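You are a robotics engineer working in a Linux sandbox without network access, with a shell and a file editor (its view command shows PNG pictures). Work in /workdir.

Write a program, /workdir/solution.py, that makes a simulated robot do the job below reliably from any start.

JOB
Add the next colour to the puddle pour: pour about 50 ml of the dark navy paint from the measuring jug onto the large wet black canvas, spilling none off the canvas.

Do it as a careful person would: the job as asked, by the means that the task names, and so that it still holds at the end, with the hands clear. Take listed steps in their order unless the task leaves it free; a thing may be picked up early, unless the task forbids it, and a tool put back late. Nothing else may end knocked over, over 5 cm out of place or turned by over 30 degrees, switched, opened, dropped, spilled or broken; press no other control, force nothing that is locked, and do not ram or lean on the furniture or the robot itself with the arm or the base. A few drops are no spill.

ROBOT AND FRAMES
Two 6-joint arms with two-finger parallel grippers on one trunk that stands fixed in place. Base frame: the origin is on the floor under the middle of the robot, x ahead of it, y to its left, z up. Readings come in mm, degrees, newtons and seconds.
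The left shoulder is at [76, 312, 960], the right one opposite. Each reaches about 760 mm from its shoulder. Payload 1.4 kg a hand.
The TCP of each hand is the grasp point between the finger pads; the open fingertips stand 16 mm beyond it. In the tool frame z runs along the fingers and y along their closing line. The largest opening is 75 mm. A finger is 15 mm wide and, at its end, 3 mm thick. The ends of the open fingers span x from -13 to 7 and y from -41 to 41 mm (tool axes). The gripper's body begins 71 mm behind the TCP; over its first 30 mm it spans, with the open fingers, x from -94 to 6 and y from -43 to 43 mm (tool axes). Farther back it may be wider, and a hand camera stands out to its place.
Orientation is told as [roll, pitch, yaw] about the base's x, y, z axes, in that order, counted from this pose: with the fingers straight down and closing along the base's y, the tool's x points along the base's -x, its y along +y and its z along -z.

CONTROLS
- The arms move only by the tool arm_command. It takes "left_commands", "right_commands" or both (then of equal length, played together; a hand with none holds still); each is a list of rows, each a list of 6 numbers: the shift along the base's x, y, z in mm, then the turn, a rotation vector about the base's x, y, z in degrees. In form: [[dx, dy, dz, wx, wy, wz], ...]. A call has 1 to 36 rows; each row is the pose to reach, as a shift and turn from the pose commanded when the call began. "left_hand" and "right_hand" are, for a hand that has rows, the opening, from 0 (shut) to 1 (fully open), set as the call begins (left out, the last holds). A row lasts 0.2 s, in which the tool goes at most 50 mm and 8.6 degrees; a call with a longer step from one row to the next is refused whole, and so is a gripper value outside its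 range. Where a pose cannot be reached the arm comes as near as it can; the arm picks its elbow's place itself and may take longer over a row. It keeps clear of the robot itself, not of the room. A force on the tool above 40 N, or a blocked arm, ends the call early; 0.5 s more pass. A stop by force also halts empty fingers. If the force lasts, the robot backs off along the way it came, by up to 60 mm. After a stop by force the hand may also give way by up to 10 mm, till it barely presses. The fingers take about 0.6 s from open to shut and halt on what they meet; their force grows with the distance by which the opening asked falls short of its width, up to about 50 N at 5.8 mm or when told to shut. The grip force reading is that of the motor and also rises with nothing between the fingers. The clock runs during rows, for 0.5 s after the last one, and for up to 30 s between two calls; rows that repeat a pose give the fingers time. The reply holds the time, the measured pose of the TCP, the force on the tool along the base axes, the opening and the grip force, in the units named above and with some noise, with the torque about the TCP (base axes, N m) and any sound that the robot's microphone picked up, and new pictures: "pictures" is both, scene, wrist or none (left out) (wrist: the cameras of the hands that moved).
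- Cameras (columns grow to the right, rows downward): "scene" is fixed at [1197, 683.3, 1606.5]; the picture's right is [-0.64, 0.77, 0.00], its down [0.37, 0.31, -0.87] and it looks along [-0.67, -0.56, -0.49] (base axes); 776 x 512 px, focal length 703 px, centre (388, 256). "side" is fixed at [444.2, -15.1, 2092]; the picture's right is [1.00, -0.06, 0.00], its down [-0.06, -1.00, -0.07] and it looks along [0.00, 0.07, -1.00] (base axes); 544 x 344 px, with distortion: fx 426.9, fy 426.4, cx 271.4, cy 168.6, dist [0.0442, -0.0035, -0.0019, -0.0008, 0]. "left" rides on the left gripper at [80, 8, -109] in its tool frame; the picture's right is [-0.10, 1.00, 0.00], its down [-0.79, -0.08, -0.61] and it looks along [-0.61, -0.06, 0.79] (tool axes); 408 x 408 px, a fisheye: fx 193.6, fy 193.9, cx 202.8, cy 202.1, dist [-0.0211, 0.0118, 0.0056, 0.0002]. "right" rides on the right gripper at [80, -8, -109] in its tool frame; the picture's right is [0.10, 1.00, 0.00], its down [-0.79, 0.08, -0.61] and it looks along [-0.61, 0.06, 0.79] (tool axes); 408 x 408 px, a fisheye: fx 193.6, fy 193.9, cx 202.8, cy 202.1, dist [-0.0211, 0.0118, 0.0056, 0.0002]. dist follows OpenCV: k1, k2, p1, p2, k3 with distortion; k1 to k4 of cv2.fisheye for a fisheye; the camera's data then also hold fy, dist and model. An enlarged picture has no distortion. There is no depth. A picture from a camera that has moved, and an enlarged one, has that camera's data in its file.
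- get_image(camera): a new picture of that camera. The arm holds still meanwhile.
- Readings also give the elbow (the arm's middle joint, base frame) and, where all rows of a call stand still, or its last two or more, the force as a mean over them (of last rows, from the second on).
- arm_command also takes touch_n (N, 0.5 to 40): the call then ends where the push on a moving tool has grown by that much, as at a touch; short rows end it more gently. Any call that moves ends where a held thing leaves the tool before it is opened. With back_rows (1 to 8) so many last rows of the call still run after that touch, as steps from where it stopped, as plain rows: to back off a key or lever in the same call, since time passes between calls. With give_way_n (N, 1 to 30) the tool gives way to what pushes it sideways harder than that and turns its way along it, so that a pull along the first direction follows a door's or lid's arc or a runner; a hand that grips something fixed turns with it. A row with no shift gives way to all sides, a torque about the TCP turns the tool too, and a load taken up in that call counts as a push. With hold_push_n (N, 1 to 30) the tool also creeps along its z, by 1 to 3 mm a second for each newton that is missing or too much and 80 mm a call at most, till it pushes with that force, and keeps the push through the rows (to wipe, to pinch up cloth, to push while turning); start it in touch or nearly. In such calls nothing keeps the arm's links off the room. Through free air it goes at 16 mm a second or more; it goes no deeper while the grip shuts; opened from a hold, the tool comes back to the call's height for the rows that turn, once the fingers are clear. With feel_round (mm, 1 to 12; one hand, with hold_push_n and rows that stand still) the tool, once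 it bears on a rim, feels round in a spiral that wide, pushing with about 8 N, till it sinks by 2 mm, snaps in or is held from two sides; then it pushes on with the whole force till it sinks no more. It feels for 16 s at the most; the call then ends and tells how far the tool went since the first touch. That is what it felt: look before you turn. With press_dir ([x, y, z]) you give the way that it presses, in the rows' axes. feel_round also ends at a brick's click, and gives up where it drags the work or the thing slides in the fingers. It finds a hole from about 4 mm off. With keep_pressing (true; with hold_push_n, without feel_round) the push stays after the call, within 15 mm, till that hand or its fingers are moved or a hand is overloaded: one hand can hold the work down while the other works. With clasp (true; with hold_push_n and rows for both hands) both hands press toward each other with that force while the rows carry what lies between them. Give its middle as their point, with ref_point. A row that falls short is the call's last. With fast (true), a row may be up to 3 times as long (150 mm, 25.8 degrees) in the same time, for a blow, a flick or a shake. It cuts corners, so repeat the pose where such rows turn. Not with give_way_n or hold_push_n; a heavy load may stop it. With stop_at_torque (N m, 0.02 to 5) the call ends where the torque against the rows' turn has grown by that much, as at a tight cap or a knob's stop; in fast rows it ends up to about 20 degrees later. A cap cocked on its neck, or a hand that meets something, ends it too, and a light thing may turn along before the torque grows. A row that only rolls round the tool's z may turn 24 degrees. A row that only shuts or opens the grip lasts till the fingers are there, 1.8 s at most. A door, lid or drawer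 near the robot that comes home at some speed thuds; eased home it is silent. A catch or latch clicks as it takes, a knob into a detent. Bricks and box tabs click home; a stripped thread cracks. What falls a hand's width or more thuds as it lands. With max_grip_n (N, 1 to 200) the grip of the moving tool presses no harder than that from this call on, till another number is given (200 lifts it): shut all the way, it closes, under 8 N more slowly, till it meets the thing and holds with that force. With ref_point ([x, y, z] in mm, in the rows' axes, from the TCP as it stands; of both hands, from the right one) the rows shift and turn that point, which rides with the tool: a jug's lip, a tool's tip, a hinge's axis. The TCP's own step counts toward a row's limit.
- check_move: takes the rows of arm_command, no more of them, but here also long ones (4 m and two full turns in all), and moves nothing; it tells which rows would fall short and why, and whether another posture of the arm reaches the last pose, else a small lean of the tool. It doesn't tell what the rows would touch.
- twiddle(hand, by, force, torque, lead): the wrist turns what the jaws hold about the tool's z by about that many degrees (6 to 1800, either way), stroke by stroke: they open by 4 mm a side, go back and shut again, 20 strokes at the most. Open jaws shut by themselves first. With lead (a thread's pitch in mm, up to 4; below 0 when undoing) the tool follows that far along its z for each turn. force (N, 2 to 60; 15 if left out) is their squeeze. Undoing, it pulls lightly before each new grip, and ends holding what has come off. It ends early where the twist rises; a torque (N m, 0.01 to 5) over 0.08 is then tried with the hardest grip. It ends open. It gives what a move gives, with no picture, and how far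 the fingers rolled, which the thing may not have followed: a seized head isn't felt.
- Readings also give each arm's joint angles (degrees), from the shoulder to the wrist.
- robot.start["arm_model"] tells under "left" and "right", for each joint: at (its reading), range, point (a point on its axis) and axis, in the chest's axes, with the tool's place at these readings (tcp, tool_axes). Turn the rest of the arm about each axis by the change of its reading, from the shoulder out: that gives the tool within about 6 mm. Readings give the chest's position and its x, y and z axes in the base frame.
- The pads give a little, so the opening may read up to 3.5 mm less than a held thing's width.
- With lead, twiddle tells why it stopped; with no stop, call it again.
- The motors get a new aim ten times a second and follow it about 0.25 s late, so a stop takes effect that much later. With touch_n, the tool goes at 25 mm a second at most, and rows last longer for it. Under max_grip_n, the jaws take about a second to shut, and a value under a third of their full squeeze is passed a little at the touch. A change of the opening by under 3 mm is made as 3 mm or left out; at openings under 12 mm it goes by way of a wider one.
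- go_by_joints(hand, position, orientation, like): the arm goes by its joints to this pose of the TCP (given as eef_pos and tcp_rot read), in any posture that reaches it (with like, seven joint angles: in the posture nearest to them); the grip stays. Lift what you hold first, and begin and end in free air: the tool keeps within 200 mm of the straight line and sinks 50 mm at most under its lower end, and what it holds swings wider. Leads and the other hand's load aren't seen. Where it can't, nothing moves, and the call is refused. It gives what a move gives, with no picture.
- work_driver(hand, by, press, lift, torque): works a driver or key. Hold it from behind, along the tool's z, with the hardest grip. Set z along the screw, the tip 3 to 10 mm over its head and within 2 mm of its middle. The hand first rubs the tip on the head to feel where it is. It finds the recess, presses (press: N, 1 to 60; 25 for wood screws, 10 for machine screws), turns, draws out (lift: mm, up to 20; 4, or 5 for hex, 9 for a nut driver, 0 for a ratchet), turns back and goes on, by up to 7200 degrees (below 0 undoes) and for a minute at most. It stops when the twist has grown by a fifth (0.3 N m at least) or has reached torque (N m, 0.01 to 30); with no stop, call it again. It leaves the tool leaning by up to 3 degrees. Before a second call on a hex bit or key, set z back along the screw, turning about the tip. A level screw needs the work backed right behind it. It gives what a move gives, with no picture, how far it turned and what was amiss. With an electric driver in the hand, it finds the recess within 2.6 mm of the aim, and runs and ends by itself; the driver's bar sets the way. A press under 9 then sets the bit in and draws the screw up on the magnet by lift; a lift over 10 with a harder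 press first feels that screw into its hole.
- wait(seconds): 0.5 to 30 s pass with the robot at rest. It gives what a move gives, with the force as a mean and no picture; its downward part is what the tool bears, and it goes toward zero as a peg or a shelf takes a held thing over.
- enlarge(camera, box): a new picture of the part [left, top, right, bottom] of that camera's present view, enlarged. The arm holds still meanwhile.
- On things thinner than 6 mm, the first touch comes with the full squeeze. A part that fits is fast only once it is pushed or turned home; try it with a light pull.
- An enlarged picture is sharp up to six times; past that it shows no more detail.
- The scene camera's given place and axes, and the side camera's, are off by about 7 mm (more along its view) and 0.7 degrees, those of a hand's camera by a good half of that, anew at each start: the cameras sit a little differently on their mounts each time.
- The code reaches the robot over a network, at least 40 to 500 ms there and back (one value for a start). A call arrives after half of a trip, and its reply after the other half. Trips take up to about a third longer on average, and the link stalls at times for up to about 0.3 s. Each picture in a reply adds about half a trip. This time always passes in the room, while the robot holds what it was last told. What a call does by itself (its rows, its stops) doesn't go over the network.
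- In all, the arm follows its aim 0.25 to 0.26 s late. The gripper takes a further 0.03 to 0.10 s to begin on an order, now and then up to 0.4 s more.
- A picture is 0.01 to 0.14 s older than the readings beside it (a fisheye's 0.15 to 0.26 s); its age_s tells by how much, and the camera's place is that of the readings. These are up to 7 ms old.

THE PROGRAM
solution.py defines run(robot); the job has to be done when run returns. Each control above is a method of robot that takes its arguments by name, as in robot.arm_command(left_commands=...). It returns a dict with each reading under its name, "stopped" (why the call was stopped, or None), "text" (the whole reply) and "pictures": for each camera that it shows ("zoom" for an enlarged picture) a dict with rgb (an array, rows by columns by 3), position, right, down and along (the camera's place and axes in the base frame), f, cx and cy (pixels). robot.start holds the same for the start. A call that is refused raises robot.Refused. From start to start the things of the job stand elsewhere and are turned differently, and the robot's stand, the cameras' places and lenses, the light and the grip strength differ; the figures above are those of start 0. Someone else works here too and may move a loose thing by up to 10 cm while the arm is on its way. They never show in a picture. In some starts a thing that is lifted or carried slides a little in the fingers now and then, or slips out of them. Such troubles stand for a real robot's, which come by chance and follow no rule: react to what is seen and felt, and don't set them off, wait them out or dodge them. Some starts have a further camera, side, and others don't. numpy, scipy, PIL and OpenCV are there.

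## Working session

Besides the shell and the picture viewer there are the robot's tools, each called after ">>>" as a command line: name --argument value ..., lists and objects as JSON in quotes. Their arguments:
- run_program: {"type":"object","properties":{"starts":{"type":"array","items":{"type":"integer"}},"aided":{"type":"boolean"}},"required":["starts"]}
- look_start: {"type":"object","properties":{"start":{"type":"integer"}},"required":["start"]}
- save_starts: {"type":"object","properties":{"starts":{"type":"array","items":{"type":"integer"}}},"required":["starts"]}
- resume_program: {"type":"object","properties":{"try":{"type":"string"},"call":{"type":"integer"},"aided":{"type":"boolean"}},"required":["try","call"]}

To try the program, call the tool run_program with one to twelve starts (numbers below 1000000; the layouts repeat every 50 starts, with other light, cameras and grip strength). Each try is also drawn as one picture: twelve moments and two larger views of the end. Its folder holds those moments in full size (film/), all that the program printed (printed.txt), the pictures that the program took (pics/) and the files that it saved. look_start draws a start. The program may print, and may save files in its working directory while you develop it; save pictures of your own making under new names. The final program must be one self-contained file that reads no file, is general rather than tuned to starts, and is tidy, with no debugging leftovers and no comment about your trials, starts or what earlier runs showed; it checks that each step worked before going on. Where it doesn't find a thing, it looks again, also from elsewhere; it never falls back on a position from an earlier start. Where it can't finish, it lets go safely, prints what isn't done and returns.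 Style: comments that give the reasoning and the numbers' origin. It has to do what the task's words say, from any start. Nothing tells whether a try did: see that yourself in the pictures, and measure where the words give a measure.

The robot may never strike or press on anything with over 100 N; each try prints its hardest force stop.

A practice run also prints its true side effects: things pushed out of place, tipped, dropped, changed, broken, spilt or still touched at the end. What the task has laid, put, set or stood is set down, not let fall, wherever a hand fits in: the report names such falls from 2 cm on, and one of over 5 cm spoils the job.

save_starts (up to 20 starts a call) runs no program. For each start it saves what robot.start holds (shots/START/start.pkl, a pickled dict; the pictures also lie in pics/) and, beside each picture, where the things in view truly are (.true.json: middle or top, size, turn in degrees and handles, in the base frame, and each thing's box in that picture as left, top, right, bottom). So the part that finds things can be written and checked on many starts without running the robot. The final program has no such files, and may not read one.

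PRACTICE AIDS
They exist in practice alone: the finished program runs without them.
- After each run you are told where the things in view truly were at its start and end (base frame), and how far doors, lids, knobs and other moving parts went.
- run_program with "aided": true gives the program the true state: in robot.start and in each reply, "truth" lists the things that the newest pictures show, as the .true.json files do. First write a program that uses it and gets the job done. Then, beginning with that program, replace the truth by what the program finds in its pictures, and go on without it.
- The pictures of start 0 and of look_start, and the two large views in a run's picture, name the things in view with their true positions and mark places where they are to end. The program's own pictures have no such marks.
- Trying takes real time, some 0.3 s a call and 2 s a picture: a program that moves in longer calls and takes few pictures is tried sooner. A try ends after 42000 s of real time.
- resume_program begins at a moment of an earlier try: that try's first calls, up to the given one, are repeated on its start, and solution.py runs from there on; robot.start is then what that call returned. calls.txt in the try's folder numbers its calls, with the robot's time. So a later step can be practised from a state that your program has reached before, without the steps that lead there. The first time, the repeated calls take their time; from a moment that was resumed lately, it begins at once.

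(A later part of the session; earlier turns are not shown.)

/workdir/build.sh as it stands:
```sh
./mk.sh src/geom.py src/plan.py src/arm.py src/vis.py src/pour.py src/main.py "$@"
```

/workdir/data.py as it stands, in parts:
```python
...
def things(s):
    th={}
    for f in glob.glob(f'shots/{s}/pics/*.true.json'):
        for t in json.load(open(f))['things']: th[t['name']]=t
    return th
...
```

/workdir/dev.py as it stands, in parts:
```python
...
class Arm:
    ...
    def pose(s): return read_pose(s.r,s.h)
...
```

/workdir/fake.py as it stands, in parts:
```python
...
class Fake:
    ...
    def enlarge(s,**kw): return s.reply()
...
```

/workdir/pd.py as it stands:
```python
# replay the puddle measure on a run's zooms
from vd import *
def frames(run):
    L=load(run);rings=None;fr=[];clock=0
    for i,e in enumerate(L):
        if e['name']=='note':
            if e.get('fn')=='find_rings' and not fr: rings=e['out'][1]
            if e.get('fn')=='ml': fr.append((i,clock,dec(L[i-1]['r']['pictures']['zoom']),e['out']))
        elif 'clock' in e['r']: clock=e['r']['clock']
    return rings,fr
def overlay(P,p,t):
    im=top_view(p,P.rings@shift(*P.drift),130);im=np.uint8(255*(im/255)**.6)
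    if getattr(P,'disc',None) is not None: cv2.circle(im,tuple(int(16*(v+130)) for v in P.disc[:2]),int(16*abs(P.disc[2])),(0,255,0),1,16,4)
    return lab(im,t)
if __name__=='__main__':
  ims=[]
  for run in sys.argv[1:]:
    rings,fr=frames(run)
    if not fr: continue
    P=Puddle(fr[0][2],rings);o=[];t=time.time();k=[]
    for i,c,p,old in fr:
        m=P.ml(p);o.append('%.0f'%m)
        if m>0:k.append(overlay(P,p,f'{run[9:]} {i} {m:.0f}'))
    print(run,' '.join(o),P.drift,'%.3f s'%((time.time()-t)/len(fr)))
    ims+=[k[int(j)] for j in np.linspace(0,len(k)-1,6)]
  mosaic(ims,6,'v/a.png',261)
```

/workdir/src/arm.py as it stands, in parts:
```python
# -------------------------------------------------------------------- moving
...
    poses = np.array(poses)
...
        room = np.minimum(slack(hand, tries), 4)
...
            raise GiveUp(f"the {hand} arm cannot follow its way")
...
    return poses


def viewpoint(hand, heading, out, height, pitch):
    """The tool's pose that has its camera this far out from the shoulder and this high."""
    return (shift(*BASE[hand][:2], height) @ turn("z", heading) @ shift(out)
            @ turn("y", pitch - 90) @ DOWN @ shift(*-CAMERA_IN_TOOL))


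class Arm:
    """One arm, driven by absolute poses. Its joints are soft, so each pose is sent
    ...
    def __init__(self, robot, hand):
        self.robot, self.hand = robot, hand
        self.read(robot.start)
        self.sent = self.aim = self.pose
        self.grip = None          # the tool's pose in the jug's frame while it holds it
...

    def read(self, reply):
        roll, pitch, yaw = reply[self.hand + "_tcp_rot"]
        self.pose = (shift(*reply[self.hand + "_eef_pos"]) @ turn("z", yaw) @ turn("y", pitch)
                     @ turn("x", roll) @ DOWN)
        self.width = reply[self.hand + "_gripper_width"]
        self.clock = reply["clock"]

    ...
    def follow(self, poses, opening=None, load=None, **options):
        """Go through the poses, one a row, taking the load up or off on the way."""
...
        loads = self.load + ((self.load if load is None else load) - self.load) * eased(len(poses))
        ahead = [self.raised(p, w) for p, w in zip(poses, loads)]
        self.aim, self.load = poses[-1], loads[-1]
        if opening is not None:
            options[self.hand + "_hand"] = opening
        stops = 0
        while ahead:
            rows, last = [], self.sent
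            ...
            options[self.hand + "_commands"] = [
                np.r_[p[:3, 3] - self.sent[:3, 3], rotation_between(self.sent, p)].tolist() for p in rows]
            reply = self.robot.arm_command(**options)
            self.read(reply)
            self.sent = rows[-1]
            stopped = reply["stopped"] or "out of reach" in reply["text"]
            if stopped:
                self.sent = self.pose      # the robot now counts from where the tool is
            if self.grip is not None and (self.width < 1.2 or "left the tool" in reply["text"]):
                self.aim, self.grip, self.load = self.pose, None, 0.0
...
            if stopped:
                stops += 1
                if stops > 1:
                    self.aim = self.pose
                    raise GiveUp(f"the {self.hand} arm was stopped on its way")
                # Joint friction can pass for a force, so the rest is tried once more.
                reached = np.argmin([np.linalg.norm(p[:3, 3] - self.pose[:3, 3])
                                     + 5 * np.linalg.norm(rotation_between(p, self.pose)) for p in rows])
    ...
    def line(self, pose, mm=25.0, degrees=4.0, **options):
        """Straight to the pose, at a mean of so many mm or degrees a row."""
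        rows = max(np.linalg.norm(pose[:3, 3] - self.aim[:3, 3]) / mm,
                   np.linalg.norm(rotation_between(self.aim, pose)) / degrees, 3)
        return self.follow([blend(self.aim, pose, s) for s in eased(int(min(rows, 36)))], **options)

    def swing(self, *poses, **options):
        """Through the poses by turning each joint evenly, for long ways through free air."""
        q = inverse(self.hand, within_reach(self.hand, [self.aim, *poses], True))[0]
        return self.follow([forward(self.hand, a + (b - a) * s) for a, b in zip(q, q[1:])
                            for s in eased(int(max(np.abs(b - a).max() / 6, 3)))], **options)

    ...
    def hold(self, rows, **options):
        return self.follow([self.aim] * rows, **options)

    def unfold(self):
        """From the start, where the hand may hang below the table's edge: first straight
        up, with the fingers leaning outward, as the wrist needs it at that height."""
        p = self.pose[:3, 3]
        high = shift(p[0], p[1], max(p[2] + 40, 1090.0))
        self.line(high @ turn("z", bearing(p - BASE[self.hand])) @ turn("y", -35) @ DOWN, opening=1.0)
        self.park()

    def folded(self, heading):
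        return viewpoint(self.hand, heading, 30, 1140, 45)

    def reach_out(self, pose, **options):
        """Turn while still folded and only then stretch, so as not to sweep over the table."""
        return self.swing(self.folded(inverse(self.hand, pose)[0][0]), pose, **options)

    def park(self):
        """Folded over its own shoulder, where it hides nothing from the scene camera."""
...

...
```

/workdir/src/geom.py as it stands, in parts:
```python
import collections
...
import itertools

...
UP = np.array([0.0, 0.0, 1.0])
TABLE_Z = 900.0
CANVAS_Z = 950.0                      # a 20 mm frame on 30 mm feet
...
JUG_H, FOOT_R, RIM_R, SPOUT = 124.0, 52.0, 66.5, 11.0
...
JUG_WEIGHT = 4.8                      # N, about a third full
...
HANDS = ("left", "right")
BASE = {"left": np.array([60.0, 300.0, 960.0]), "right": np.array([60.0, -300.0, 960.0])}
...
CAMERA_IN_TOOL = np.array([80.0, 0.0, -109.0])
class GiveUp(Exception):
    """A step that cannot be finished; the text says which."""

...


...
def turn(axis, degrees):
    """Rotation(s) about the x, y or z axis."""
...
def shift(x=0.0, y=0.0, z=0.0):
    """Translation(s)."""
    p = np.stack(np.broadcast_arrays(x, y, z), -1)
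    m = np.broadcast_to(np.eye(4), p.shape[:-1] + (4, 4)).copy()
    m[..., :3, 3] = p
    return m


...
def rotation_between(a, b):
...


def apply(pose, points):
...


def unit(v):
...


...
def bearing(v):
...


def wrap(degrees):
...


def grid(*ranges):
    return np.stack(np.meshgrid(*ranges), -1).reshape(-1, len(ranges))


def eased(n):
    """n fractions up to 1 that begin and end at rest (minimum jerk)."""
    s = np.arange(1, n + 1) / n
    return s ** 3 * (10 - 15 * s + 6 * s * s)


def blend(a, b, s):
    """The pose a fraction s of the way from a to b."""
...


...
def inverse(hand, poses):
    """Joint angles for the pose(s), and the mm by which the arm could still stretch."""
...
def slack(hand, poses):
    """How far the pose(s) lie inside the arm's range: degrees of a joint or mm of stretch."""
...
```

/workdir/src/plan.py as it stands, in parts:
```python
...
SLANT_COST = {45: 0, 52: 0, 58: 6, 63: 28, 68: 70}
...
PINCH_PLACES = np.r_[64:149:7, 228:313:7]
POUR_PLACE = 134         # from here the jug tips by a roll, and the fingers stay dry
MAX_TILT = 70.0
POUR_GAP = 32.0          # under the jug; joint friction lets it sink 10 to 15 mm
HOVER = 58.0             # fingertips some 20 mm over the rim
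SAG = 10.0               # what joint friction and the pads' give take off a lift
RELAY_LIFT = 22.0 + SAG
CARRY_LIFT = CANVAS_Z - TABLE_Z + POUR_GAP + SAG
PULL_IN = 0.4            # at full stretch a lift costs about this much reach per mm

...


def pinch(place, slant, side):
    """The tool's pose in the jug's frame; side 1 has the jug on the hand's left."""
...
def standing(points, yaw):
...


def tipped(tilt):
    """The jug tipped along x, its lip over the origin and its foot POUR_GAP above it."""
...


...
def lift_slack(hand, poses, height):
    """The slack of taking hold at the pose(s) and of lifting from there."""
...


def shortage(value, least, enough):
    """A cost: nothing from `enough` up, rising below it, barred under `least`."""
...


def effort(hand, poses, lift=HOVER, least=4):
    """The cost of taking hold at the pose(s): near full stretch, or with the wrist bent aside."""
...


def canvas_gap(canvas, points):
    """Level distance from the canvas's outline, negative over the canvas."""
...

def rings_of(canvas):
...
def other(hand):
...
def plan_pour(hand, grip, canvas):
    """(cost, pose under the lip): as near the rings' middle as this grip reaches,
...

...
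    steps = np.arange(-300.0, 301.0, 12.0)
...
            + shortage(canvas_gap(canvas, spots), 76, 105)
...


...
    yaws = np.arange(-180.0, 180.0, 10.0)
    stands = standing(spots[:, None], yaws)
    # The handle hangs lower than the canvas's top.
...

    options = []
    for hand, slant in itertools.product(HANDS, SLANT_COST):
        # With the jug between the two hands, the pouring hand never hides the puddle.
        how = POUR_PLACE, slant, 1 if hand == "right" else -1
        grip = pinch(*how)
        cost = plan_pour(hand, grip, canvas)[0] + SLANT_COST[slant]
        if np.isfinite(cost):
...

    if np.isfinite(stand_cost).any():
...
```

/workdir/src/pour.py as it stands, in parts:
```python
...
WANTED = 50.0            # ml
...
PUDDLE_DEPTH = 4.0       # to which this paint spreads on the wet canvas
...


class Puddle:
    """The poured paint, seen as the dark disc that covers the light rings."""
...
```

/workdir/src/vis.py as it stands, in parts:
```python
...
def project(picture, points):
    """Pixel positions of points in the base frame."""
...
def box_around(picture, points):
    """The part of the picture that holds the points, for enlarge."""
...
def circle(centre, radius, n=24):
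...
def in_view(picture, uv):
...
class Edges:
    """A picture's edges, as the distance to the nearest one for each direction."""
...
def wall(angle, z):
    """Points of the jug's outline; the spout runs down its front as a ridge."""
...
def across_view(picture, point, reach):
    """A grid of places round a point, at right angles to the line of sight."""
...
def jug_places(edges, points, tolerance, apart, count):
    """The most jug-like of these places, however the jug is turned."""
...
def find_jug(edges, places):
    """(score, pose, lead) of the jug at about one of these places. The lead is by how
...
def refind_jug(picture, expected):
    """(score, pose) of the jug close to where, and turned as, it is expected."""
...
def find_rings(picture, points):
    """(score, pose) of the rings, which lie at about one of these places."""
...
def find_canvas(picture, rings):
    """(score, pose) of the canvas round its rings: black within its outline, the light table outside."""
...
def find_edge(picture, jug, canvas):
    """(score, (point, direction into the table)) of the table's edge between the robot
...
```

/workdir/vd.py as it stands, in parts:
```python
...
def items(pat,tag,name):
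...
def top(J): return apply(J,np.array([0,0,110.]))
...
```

View /workdir/v/a.png

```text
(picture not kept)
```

```bash
cd /workdir && python - <<'E'
s=open('src/geom.py').read()
s=s.replace('''class Slipped(Exception):
    """The jug is not, or no longer, held as planned."""''','''class TryAgain(Exception):
    """The jug does not stand, or is not held, as planned: let go and look afresh."""''')
open('src/geom.py','w').write(s)

s=open('src/plan.py').read()
s=s[:s.index('def plan_step')]+'''def free_spots(origin, canvas, edge):
    """(places, costs) to stand the jug on the table. Only the strip between its last place
    and the canvas is known to be free. edge is (point on the table's edge, way into the table)."""
    steps = np.arange(-300.0, 301.0, 12.0)
    spots = origin + grid(steps, steps, [0.0])
    along = np.cross(edge[1], UP)
    along *= np.sign(along @ (canvas[:3, 3] - origin))
    # The foot's radius is 52 mm, and places are known to about 15 mm.
    cost = (shortage((spots - edge[0]) @ edge[1], 58, 90) + shortage((spots - origin) @ along, -15, 0)
            + shortage(canvas_gap(canvas, spots), 76, 105)
            + shortage(canvas_gap(canvas, (spots + origin) / 2), 66, 66)
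            + 0.04 * np.linalg.norm(spots - origin, axis=1))
    return spots[np.isfinite(cost)], cost[np.isfinite(cost)]


def plan_step(jug, canvas, spots, spot_cost, relay_cost, margin):
    """What to do next with the jug: take it for the pour, or first stand it where and how
    the pouring hand can take it. margin is reach to keep in hand."""
    yaws = np.arange(-180.0, 180.0, 10.0)
    stands = standing(spots[:, None], yaws)
    # The handle hangs lower than the canvas's top.
    place_cost = spot_cost[:, None] + shortage(canvas_gap(canvas, (stands @ shift(-96))[..., :3, 3]), 15, 35)
    stand_cost = np.full(place_cost.shape, np.inf)
    above_table = jug[2, 3] - TABLE_Z     # a jug that has slipped may stand on the canvas

    options = []
    for hand, slant in itertools.product(HANDS, SLANT_COST):
        # With the jug between the two hands, the pouring hand never hides the puddle.
        how = POUR_PLACE, slant, 1 if hand == "right" else -1
        grip = pinch(*how)
        cost = plan_pour(hand, grip, canvas)[0] + SLANT_COST[slant]
        if np.isfinite(cost):
            now = shortage(lift_slack(hand, jug @ grip, CARRY_LIFT - above_table) - margin, 2, 12)
            later = effort(hand, stands @ grip, CARRY_LIFT, 9) + place_cost
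            stand_cost = np.minimum(stand_cost, cost + later)
            if not above_table:
                options.append((cost + now, Step(hand, how, True, jug)))
            elif np.isfinite(later).any():
                options.append((cost + now, Step(hand, how, True, stands.reshape(-1, 4, 4)[later.argmin()])))

    if np.isfinite(stand_cost).any():
        # A stand that is only turned part of the way is worth a second move.
        best_yaw, best_spot = yaws[stand_cost.min(0).argmin()], spots[stand_cost.min(1).argmin()]
        partway = 0.2 * np.linalg.norm(spots - best_spot, axis=1)[:, None] + 0.8 * np.abs(wrap(yaws - best_yaw))
        stand_cost = np.minimum(stand_cost, stand_cost.min() + 70 + place_cost + partway)
        keep = np.argsort(stand_cost, 0)[:12], np.arange(len(yaws))
        stands, stand_cost = stands[keep].reshape(-1, 4, 4), stand_cost[keep].ravel()

        for hand, side, slant in itertools.product(HANDS, (1, -1), SLANT_COST):
            grips = pinch(PINCH_PLACES, slant, side)
            for place, grip, take in zip(PINCH_PLACES, grips, effort(hand, jug @ grips, least=4 + margin)):
                if np.isfinite(take):
                    put = effort(hand, stands @ grip, CARRY_LIFT if above_table else HOVER)
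                    cost = relay_cost + SLANT_COST[slant] + take + put + stand_cost
                    options.append((cost.min(), Step(hand, (place, slant, side), False, stands[cost.argmin()])))

    cost, step = min(options, key=lambda option: option[0], default=(np.inf, None))
    if not np.isfinite(cost):
        raise GiveUp("no hand can bring the jug over the canvas")
    return step


'''
s=s.replace('''PULL_IN = 0.4            # at full stretch a lift costs about this much reach per mm
''','''PULL_IN = 0.4            # at full stretch a lift costs about this much reach per mm

# One errand with the jug: which hand pinches it how, whether it pours, where it sets it down.
Step = collections.namedtuple("Step", "hand pinch pours stand")
''')
open('src/plan.py','w').write(s)

s=open('src/vis.py').read()
g='''def grid(*ranges):
    return np.stack(np.meshgrid(*ranges), -1).reshape(-1, len(ranges))


'''
s=s.replace(g,'')
open('src/vis.py','w').write(s)
s=open('src/geom.py').read()
s=s.replace('def eased(n):',g+'def eased(n):').replace('import itertools','import collections\nimport itertools')
open('src/geom.py','w').write(s)

s=open('src/arm.py').read()
a=s.index('def within_reach');b=s.index('def viewpoint')
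s=s[:a]+'''def within_reach(hand, poses, empty=False):
    """The poses, each drawn in towards the shoulder as far as it must be. An empty hand
    may also raise its fingers, about its camera so that nothing comes lower."""
    poses = np.array(poses)
    changes = grid(np.arange(200.0), np.arange(0.0, 31.0, 1.5) if empty else [0.0])
    for i in np.flatnonzero(slack(hand, poses) < 4):
        frame = standing(apply(poses[i], CAMERA_IN_TOOL), bearing(poses[i, :3, 3] - BASE[hand]))
        tries = frame @ shift(-changes[:, 0]) @ turn("y", -changes[:, 1]) @ (np.linalg.inv(frame) @ poses[i])
        room = np.minimum(slack(hand, tries), 4)
        if room.max() < -2:
            raise GiveUp(f"the {hand} arm cannot follow its way")
        poses[i] = tries[np.argmin(changes @ [1, 5] - 25 * room)]
    return poses


'''+s[b:]
s=s.replace("poses = within_reach(self.hand, poses)","poses = within_reach(self.hand, poses, self.grip is None)")
s=s.replace("within_reach(self.hand, [self.aim, *poses]))","within_reach(self.hand, [self.aim, *poses], True))")
s=s.replace("(self.width < 0.45 * self.full_width or","(self.width < 1.2 or").replace("raise Slipped","raise TryAgain")
s=s.replace("self.load = self.full_width = 0.0","self.load = self.pinch_width = 0.0\n        self.at_jug = False       # whether the fingers may be down over its rim")
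a=s.index('    def park');s=s[:a]+'''    def park(self):
        """Folded over its own shoulder, where it hides nothing from the scene camera."""
        if self.at_jug:
            self.hold(2, opening=0.45)
            self.lift(self.aim, 0, np.clip(1110 - self.aim[2, 3], 60, 100), 7)
            self.at_jug = False
        parked = self.folded(20 if self.hand == "left" else -20)
        if not np.allclose(self.aim, parked, atol=0.01):
            self.swing(self.folded(inverse(self.hand, self.aim)[0][0]), parked, opening=1.0)

    def slid(self):
        """The curved wall holds the jaws the wider apart the more of it lies between them."""
        return abs(self.width - self.pinch_width) > 1 + 0.2 * self.pinch_width


'''
open('src/arm.py','w').write(s)
E
cat > src/main.py <<'E'
# ------------------------------------------------------------------- the job
class Job:
    def __init__(self, robot):
        self.robot = robot
        self.arms = {hand: Arm(robot, hand) for hand in HANDS}
        self.jug = self.canvas = self.edge = None     # as surveyed
        self.rings_seen = None            # in the scene camera's own terms
        self.correction = np.zeros(3)     # added to what the survey sees
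        self.stand = None                 # where the jug in the hand is to be set down
        self.puddle = None
        self.poured = 0.0

    # -------- looking
    def zoom(self, camera, picture, points):
        return self.robot.enlarge(camera=camera, box=box_around(picture, points))["pictures"]["zoom"]

    def picture(self, camera):
        return self.robot.get_image(camera=camera)["pictures"][camera]

    def views(self):
        """(camera, picture) of the table: the scene camera's twice, then each hand's from above."""
        for _ in range(2):
            yield "scene", self.picture("scene")
        for inwards, hand in itertools.product((15, -35), HANDS):
            arm = self.arms[hand]
            arm.reach_out(viewpoint(hand, inwards if hand == "right" else -inwards, 200, 1215, 50))
            yield hand, self.picture(hand)
            arm.park()

    def see_jug(self, camera, picture, table):
        for guess in jug_places(Edges(picture), table, 4, 80, 3):
            at = guess[:3, 3]
            edges = Edges(self.zoom(camera, picture, [circle(at, 80), circle(at + JUG_H * UP, 115)]))
            sight = unit(at - picture["position"])
            places = across_view(picture, at, 10) + np.arange(-90, 91, 15)[:, None, None] * sight
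            score, jug, lead = find_jug(edges, places.reshape(-1, 3))
            if score > 0.62 and lead > 0.025:
                return jug

    def see_canvas(self, camera, picture, places):
        score, rings = find_rings(picture, places)
        if score > 0.65:
            close = self.zoom(camera, picture, circle(rings[:3, 3], 130))
            score, rings = find_rings(close, across_view(picture, rings[:3, 3], 10))
            lead, canvas = find_canvas(picture, rings[:3, 3])
            if score > 0.7 and lead > 0.05:
                self.rings_seen = rings[:3, 3] if camera == "scene" else None
                return self.level(canvas, CANVAS_Z)

    def level(self, pose, height):
        return standing(np.r_[(pose[:3, 3] + self.correction)[:2], height], bearing(pose[:3, 0]))

    def survey(self):
        """Find the jug, the canvas and the table's edge, looking on till all are seen."""
        # Once paint covers the rings, the canvas is taken to lie where it was last seen.
        jug, canvas = None, self.canvas if self.poured else None
        for camera, picture in self.views():
            # A hand camera's place and lean are less sure, and with them the table's height.
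            heights = [0] if camera == "scene" else [-45, -15, 15, 45]
            table = grid(np.arange(100, 1100, 6.0), np.arange(-1000, 1000, 6.0), TABLE_Z + np.array(heights))
            table = table[in_view(picture, project(picture, table + 50 * UP))]
            if jug is None:
                jug = self.see_jug(camera, picture, table)
            if canvas is None:
                canvas = self.see_canvas(camera, picture, table + (CANVAS_Z - TABLE_Z) * UP)
            if jug is None or canvas is None:
                continue
            if self.edge is None:
                score, edge = find_edge(picture, jug[:3, 3], canvas)
                self.edge = edge if score > 0.15 else None
            if self.edge is not None:
                self.canvas = canvas
                self.jug = self.level(jug, TABLE_Z if canvas_gap(canvas, jug[:3, 3] + self.correction) > 0 else CANVAS_Z)
                return self.park()
        missing = "the upright jug" if jug is None else "the canvas" if canvas is None else "the table's edge"
        raise GiveUp(missing + " is not to be seen")

    def canvas_moved(self):
        """Whether someone has shifted the canvas since it was seen; if so, it is placed anew."""
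        if self.rings_seen is None or self.poured:
            return False
        picture = self.picture("scene")
        steps = np.arange(-150.0, 151.0, 6.0)
        canvas = self.see_canvas("scene", picture, self.rings_seen + grid(steps, steps, [0.0]))
        moved = canvas is not None and np.linalg.norm(rings_of(canvas) - rings_of(self.canvas)) > 15
        if moved:
            self.canvas = canvas
        return moved

    # -------- handling the jug
    def aim_at_jug(self, arm, grip):
        """The jug's pose in this arm's readings. They are off by up to 25 mm and 6 degrees, so the
        hand aims by its own camera, from 70 mm over the rim, which then shows as an open ellipse."""
        rise = max(JUG_H + 70 - apply(grip, CAMERA_IN_TOOL)[2], 95)
        look = self.jug @ shift(*(rise * UP - 35 * unit(grip[:3, 2] * [1, 1, 0]))) @ grip
        arm.reach_out(look, opening=0.5)
        score, seen = refind_jug(self.picture(arm.hand), self.jug)
        # A true fit scores 0.5 to 0.7 and a chance one up to 0.45: a weak one must be seen twice.
        if score < 0.54:
            first = seen
            arm.line(shift(z=25) @ arm.aim, mm=5)
            score, seen = refind_jug(self.picture(arm.hand), self.jug)
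            if score < 0.46 or np.linalg.norm((seen - first)[:3, 3]) > 20:
                raise TryAgain
        return seen

    def take(self, arm, place, slant, side):
        """Pinch the jug's wall. Returns the shift from surveyed places to this arm's readings."""
        grip = pinch(place, slant, side)
        seen = self.aim_at_jug(arm, grip)
        offset = apply(seen, grip[:3, 3]) - apply(self.jug, grip[:3, 3])
        goals = [seen @ pinch(place, flatter, side) for flatter in range(slant, 71)]
        goals = [goal for goal in goals if slack(arm.hand, goal) > 4]
        if not goals or np.hypot(*offset[:2]) > 35:
            # The survey was off or the jug has been moved: the plan no longer holds.
            self.correction += offset * [1, 1, 0]
            raise TryAgain
        if self.canvas_moved():
            raise TryAgain
        goal = goals[0]
        arm.line(shift(z=HOVER) @ goal, mm=10)
        arm.at_jug = True
        arm.lift(goal, HOVER, -2, 8)
        # A finger that stands on the rim leaves the hand high.
        if arm.pose[2, 3] - goal[2, 3] > 7:
            arm.lift(goal, -2, -8, 3)
        if arm.pose[2, 3] - goal[2, 3] > 12:
            raise TryAgain
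        arm.hold(5, opening=0.0)
        # The 3 mm wall, being curved, keeps the jaws 4 to 13 mm apart.
        if not 3 < arm.width < 16:
            raise TryAgain
        arm.grip, arm.pinch_width = np.linalg.inv(shift(*offset) @ self.jug) @ goal, arm.width
        return shift(*offset)

    def lift(self, arm):
        """Raise the jug just clear, and make sure that it has come up in the fingers."""
        start = arm.pose[2, 3]
        base = shift(z=start - arm.aim[2, 3]) @ arm.aim
        arm.lift(base, arm.aim[2, 3] - start, RELAY_LIFT, 10, load=JUG_WEIGHT)
        short = start + RELAY_LIFT - arm.pose[2, 3]
        if short > 8:
            arm.lift(base, RELAY_LIFT, RELAY_LIFT + min(short, 25) - 4, 5)
        if arm.slid() or arm.pose[2, 3] - start < 15:
            raise TryAgain

    def carry(self, arm, to):
        """Move the jug straight there, gently, since paint slops. It rises before
        it goes and sinks as it arrives, so that it clears the canvas's edge."""
        start = arm.aim @ np.linalg.inv(arm.grip)
        rise = to[2, 3] - start[2, 3]
        end = shift(z=-rise) @ within_reach(arm.hand, [to @ arm.grip])[0] @ np.linalg.inv(arm.grip)
        way = max(np.linalg.norm((end - start)[:3, 3]) / 25, np.linalg.norm(rotation_between(start, end)) / 6)
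        across, up = eased(int(min(10 + way, 30))), eased(4 + int(abs(rise) / 12))
        # The two motions share three rows, in which each barely moves.
        first, second = (up, across) if rise > 0 else (across, up)
        first, second = np.r_[first, np.ones(len(second) - 3)], np.r_[np.zeros(len(first) - 3), second]
        up, across = (first, second) if rise > 0 else (second, first)
        arm.follow([shift(z=rise * u) @ blend(start, end, a) @ arm.grip for u, a in zip(up, across)])

    def put(self, arm):
        """Set the jug down on its stand: let the table take its weight, then open by degrees."""
        self.carry(arm, shift(z=RELAY_LIFT) @ self.stand)
        arm.line(shift(z=-4) @ self.stand @ arm.grip, mm=3.5)
        arm.hold(6, load=-1.0)
        arm.aim, arm.grip, arm.load = arm.pose, None, 0.0
        arm.hold(2, opening=(arm.width + 4) / 75)

    def park(self):
        """Leave the jug standing and both hands clear."""
        for arm in sorted(self.arms.values(), key=lambda arm: arm.at_jug):
            if arm.grip is not None:
                with contextlib.suppress(TryAgain):
                    self.put(arm)
            arm.park()

    # -------- pouring
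    def watch(self, arm):
        """Bring this arm's camera as near over the rings as it gets, clear of the other hand."""
        way = rings_of(self.canvas) - BASE[arm.hand]
        arm.reach_out(viewpoint(arm.hand, bearing(way), np.clip(np.hypot(*way[:2]) - 430, 100, 280), 1232, 35))

    def gauge(self, arm):
        """A function that gives the ml lying on the rings, as this arm's camera sees them."""
        picture = self.picture(arm.hand)
        if not self.poured:
            rings = rings_of(self.canvas)
            close = self.zoom(arm.hand, picture, across_view(picture, rings, 190))
            rings = find_rings(close, across_view(picture, rings, 130))[1][:3, 3]
            close = self.zoom(arm.hand, picture, circle(rings, 135))
            score, rings = find_rings(close, across_view(picture, rings, 10))
            if score < 0.7:
                raise TryAgain
            self.puddle = Puddle(close, rings)
        area = circle(self.puddle.rings[:3, 3], 135)
        return lambda: self.puddle.ml(self.zoom(arm.hand, picture, area))

    def tip(self, arm, spot, tilt, rows):
        arm.follow([spot @ tipped(self.tilt + (tilt - self.tilt) * s) @ arm.grip for s in eased(rows)])
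        self.tilt = tilt

    def dose(self, arm, spot, gauge, period):
        """Tip on by little steps while the paint runs slowly, and back in time for the wanted amount."""
        seen = [(0.0, self.poured)]      # (seconds, ml)
        now = 0.0
        while True:
            now += period
            ml = max(gauge(), seen[-1][1])
            then, earlier = next((s for s in reversed(seen) if s[0] < now - 0.7), seen[0])
            seen.append((now, ml))
            rate = (ml - earlier) / (now - then)
            if ml + AFTER_RUN + rate * (STOP_TIME + period) >= WANTED:
                break
            if rate < SLOW_FLOW:
                if self.tilt >= MAX_TILT or arm.slid():
                    break
                # A degree frees some 18 ml.
                self.tip(arm, spot, self.tilt + (0.7 if ml < 1 else 0.4), 1)
                now += 0.6 + 0.6 * period
        self.tip(arm, spot, self.tilt - 9, 4)
        # The spout drains and the puddle spreads out within some five seconds.
        arm.hold(22)
        self.poured = float(np.median([gauge() for _ in range(3)]))

    def pour(self, arm, offset):
        """Bring the lifted jug over the rings, pour, and turn it upright there."""
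        for _ in range(3):
            cost, spot = plan_pour(arm.hand, arm.grip, offset @ self.canvas)
            if not np.isfinite(cost):
                raise TryAgain
            self.carry(arm, spot @ tipped(0) @ shift(z=SAG))
            if arm.slid():
                raise TryAgain
            if not self.canvas_moved():
                break
        watcher = self.arms[other(arm.hand)]
        self.watch(watcher)
        self.tilt = 0.0
        try:
            self.tip(arm, spot, DRY_TILT, 26)
            gauge = self.gauge(watcher)
            # Pictures carry no time, so three of them are timed between pauses of known length.
            clocks = []
            for pictures in (0, 0, 3):
                for _ in range(pictures):
                    gauge()
                clocks.append(arm.hold(1)["clock"])
            period = max((clocks[2] - 2 * clocks[1] + clocks[0]) / 3, 0.2)
            # The least that a fresh start of the flow brings is about 10 ml.
            for _ in range(3):
                if self.poured < ENOUGH and not arm.slid():
                    self.dose(arm, spot, gauge, period)
        finally:
            if arm.grip is not None:
                self.tip(arm, spot, 0.0, 36)
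        if self.poured < ENOUGH and not arm.slid():
            raise GiveUp("no more paint is seen to come")

    def do(self):
        for arm in self.arms.values():
            arm.unfold()
        relays, failures, origin = 0, 0, None
        while relays + failures < 10:
            self.survey()
            if self.jug[2, 3] == TABLE_Z:
                if self.poured >= ENOUGH:
                    return
                origin = self.jug[:3, 3]
            elif origin is None:
                raise GiveUp("the jug stands on the canvas, and no free place for it is known")
            spots = free_spots(origin, self.canvas, (self.edge[0] + self.correction, self.edge[1]))
            step = plan_step(self.jug, self.canvas, *spots, 40 + 30 * relays, min(2 * failures, 6))
            arm = self.arms[step.hand]
            try:
                offset = self.take(arm, *step.pinch)
                self.stand = offset @ step.stand
                self.lift(arm)
                if step.pours and self.poured < ENOUGH:
                    self.pour(arm, offset)
                else:
                    relays += 1
            except TryAgain:
                failures += 1
            self.park()
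        raise GiveUp("the jug could not be taken and held")


def run(robot):
    job = Job(robot)
    try:
        job.do()
        print(f"Poured about {job.poured:.0f} ml; the jug stands on the table.")
    except (GiveUp, robot.Refused) as why:
        print(f"Not done: {why}. About {job.poured:.0f} of {WANTED:.0f} ml are poured.")
        try:
            job.park()
        except (GiveUp, robot.Refused) as why:
            print(f"The hands could not be brought clear: {why}.")
E
python - <<'E'
import re
s=open('/workdir/src/pour.py').read()
s=s.replace('''PUDDLE_DEPTH = 4.0       # to which this paint spreads on the wet canvas
''','''ENOUGH = 41.0            # ml; topping up from here would overshoot by more than is missing
PUDDLE_DEPTH = 4.0       # to which this paint spreads on the wet canvas
DRY_TILT = 38.0          # a jug half full begins to run at 40 degrees
SLOW_FLOW = 1.5          # ml/s
# Once the jug is told to tip back, paint comes for this many seconds, and these ml from the spout.
STOP_TIME, AFTER_RUN = 1.3, 2.5
''')
open('/workdir/src/pour.py','w').write(s)
s=open('/workdir/src/geom.py').read()
s=s.replace('import itertools','import contextlib\nimport itertools')
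open('/workdir/src/geom.py','w').write(s)
E
./build.sh
```

```text
(no output)
```

```bash
cd /workdir && python - <<'E'
s=open('src/plan.py').read()
s=s.replace("POUR_GAP = 32.0          # under the jug; joint friction lets it sink 10 to 15 mm","POUR_GAP = 40.0          # under the jug; joint friction lets it sink 10 to 15 mm")
s=s.replace("CARRY_LIFT = CANVAS_Z - TABLE_Z + POUR_GAP + SAG","CARRY_LIFT = CANVAS_Z - TABLE_Z + POUR_GAP")
s=s.replace("""SAG = 10.0               # what joint friction and the pads' give take off a lift
RELAY_LIFT = 22.0 + SAG
""","""RELAY_LIFT = 32.0        # joint friction and the pads' give take some 10 mm off it
""")
open('src/plan.py','w').write(s)
s=open('src/main.py').read()
s=s.replace(" @ shift(z=SAG))",")")
open('src/main.py','w').write(s)
E
./build.sh; python -c "
from lib import *
for s in (2,7,18):
  for k,t in things(s).items(): print(s,k,t['centre'],t.get('size'),t.get('yaw'))
" | head -50
```

```text
2 measuring jug [513.0, -289.0, 962.0] [162.0, 133.0, 124.0] 115.0
2 large wet canvas [656.0, 116.0, 925.0] [610.0, 466.0, 50.0] 173.0
2 kitchen scale [525.0, -500.0, 909.0] [170.0, 220.0, 18.0] 92.0
2 pouring medium jug [485.0, -725.0, 1007.0] [124.0, 124.0, 214.0] 90.0
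2 kitchen scale tare button [609.0, -442.0, 919.0] None None
2 white paint cup [542.0, 546.0, 948.0] [66.0, 66.0, 96.0] 90.0
2 pouring medium pump [508.0, -725.0, 1145.0] None None
2 water spray bottle [700.0, -435.0, 1012.0] [99.0, 52.0, 225.0] 165.0
2 magenta paint cup [659.0, 566.0, 947.0] [72.0, 72.0, 94.0] 90.0
7 measuring jug [618.0, 327.0, 962.0] [162.0, 133.0, 124.0] 52.0
7 large wet canvas [410.0, 725.0, 925.0] [610.0, 466.0, 50.0] 37.0
18 measuring jug [440.0, -505.0, 962.0] [162.0, 133.0, 124.0] -173.0
18 large wet canvas [670.0, -107.0, 925.0] [610.0, 466.0, 50.0] -9.0
18 white paint cup [442.0, 246.0, 948.0] [66.0, 66.0, 96.0] 90.0
18 magenta-dipped stirring stick [564.0, 283.0, 971.0] [150.0, 18.0, 2.0] 75.0
18 magenta paint cup [559.0, 266.0, 947.0] [72.0, 72.0, 94.0] 90.0
18 copper-dipped stirring stick [625.0, 233.0, 901.0] [150.0, 18.0, 2.0] -174.0
18 kitchen scale [425.0, -800.0, 909.0] [170.0, 220.0, 18.0] 92.0
18 gold paint cup [731.0, 266.0, 948.0] [72.0, 72.0, 95.0] 90.0
18 gold-dipped stirring stick [743.0, 253.0, 971.0] [150.0, 18.0, 2.0] -48.0
18 water spray bottle [600.0, -735.0, 1012.0] [99.0, 52.0, 225.0] 165.0
```

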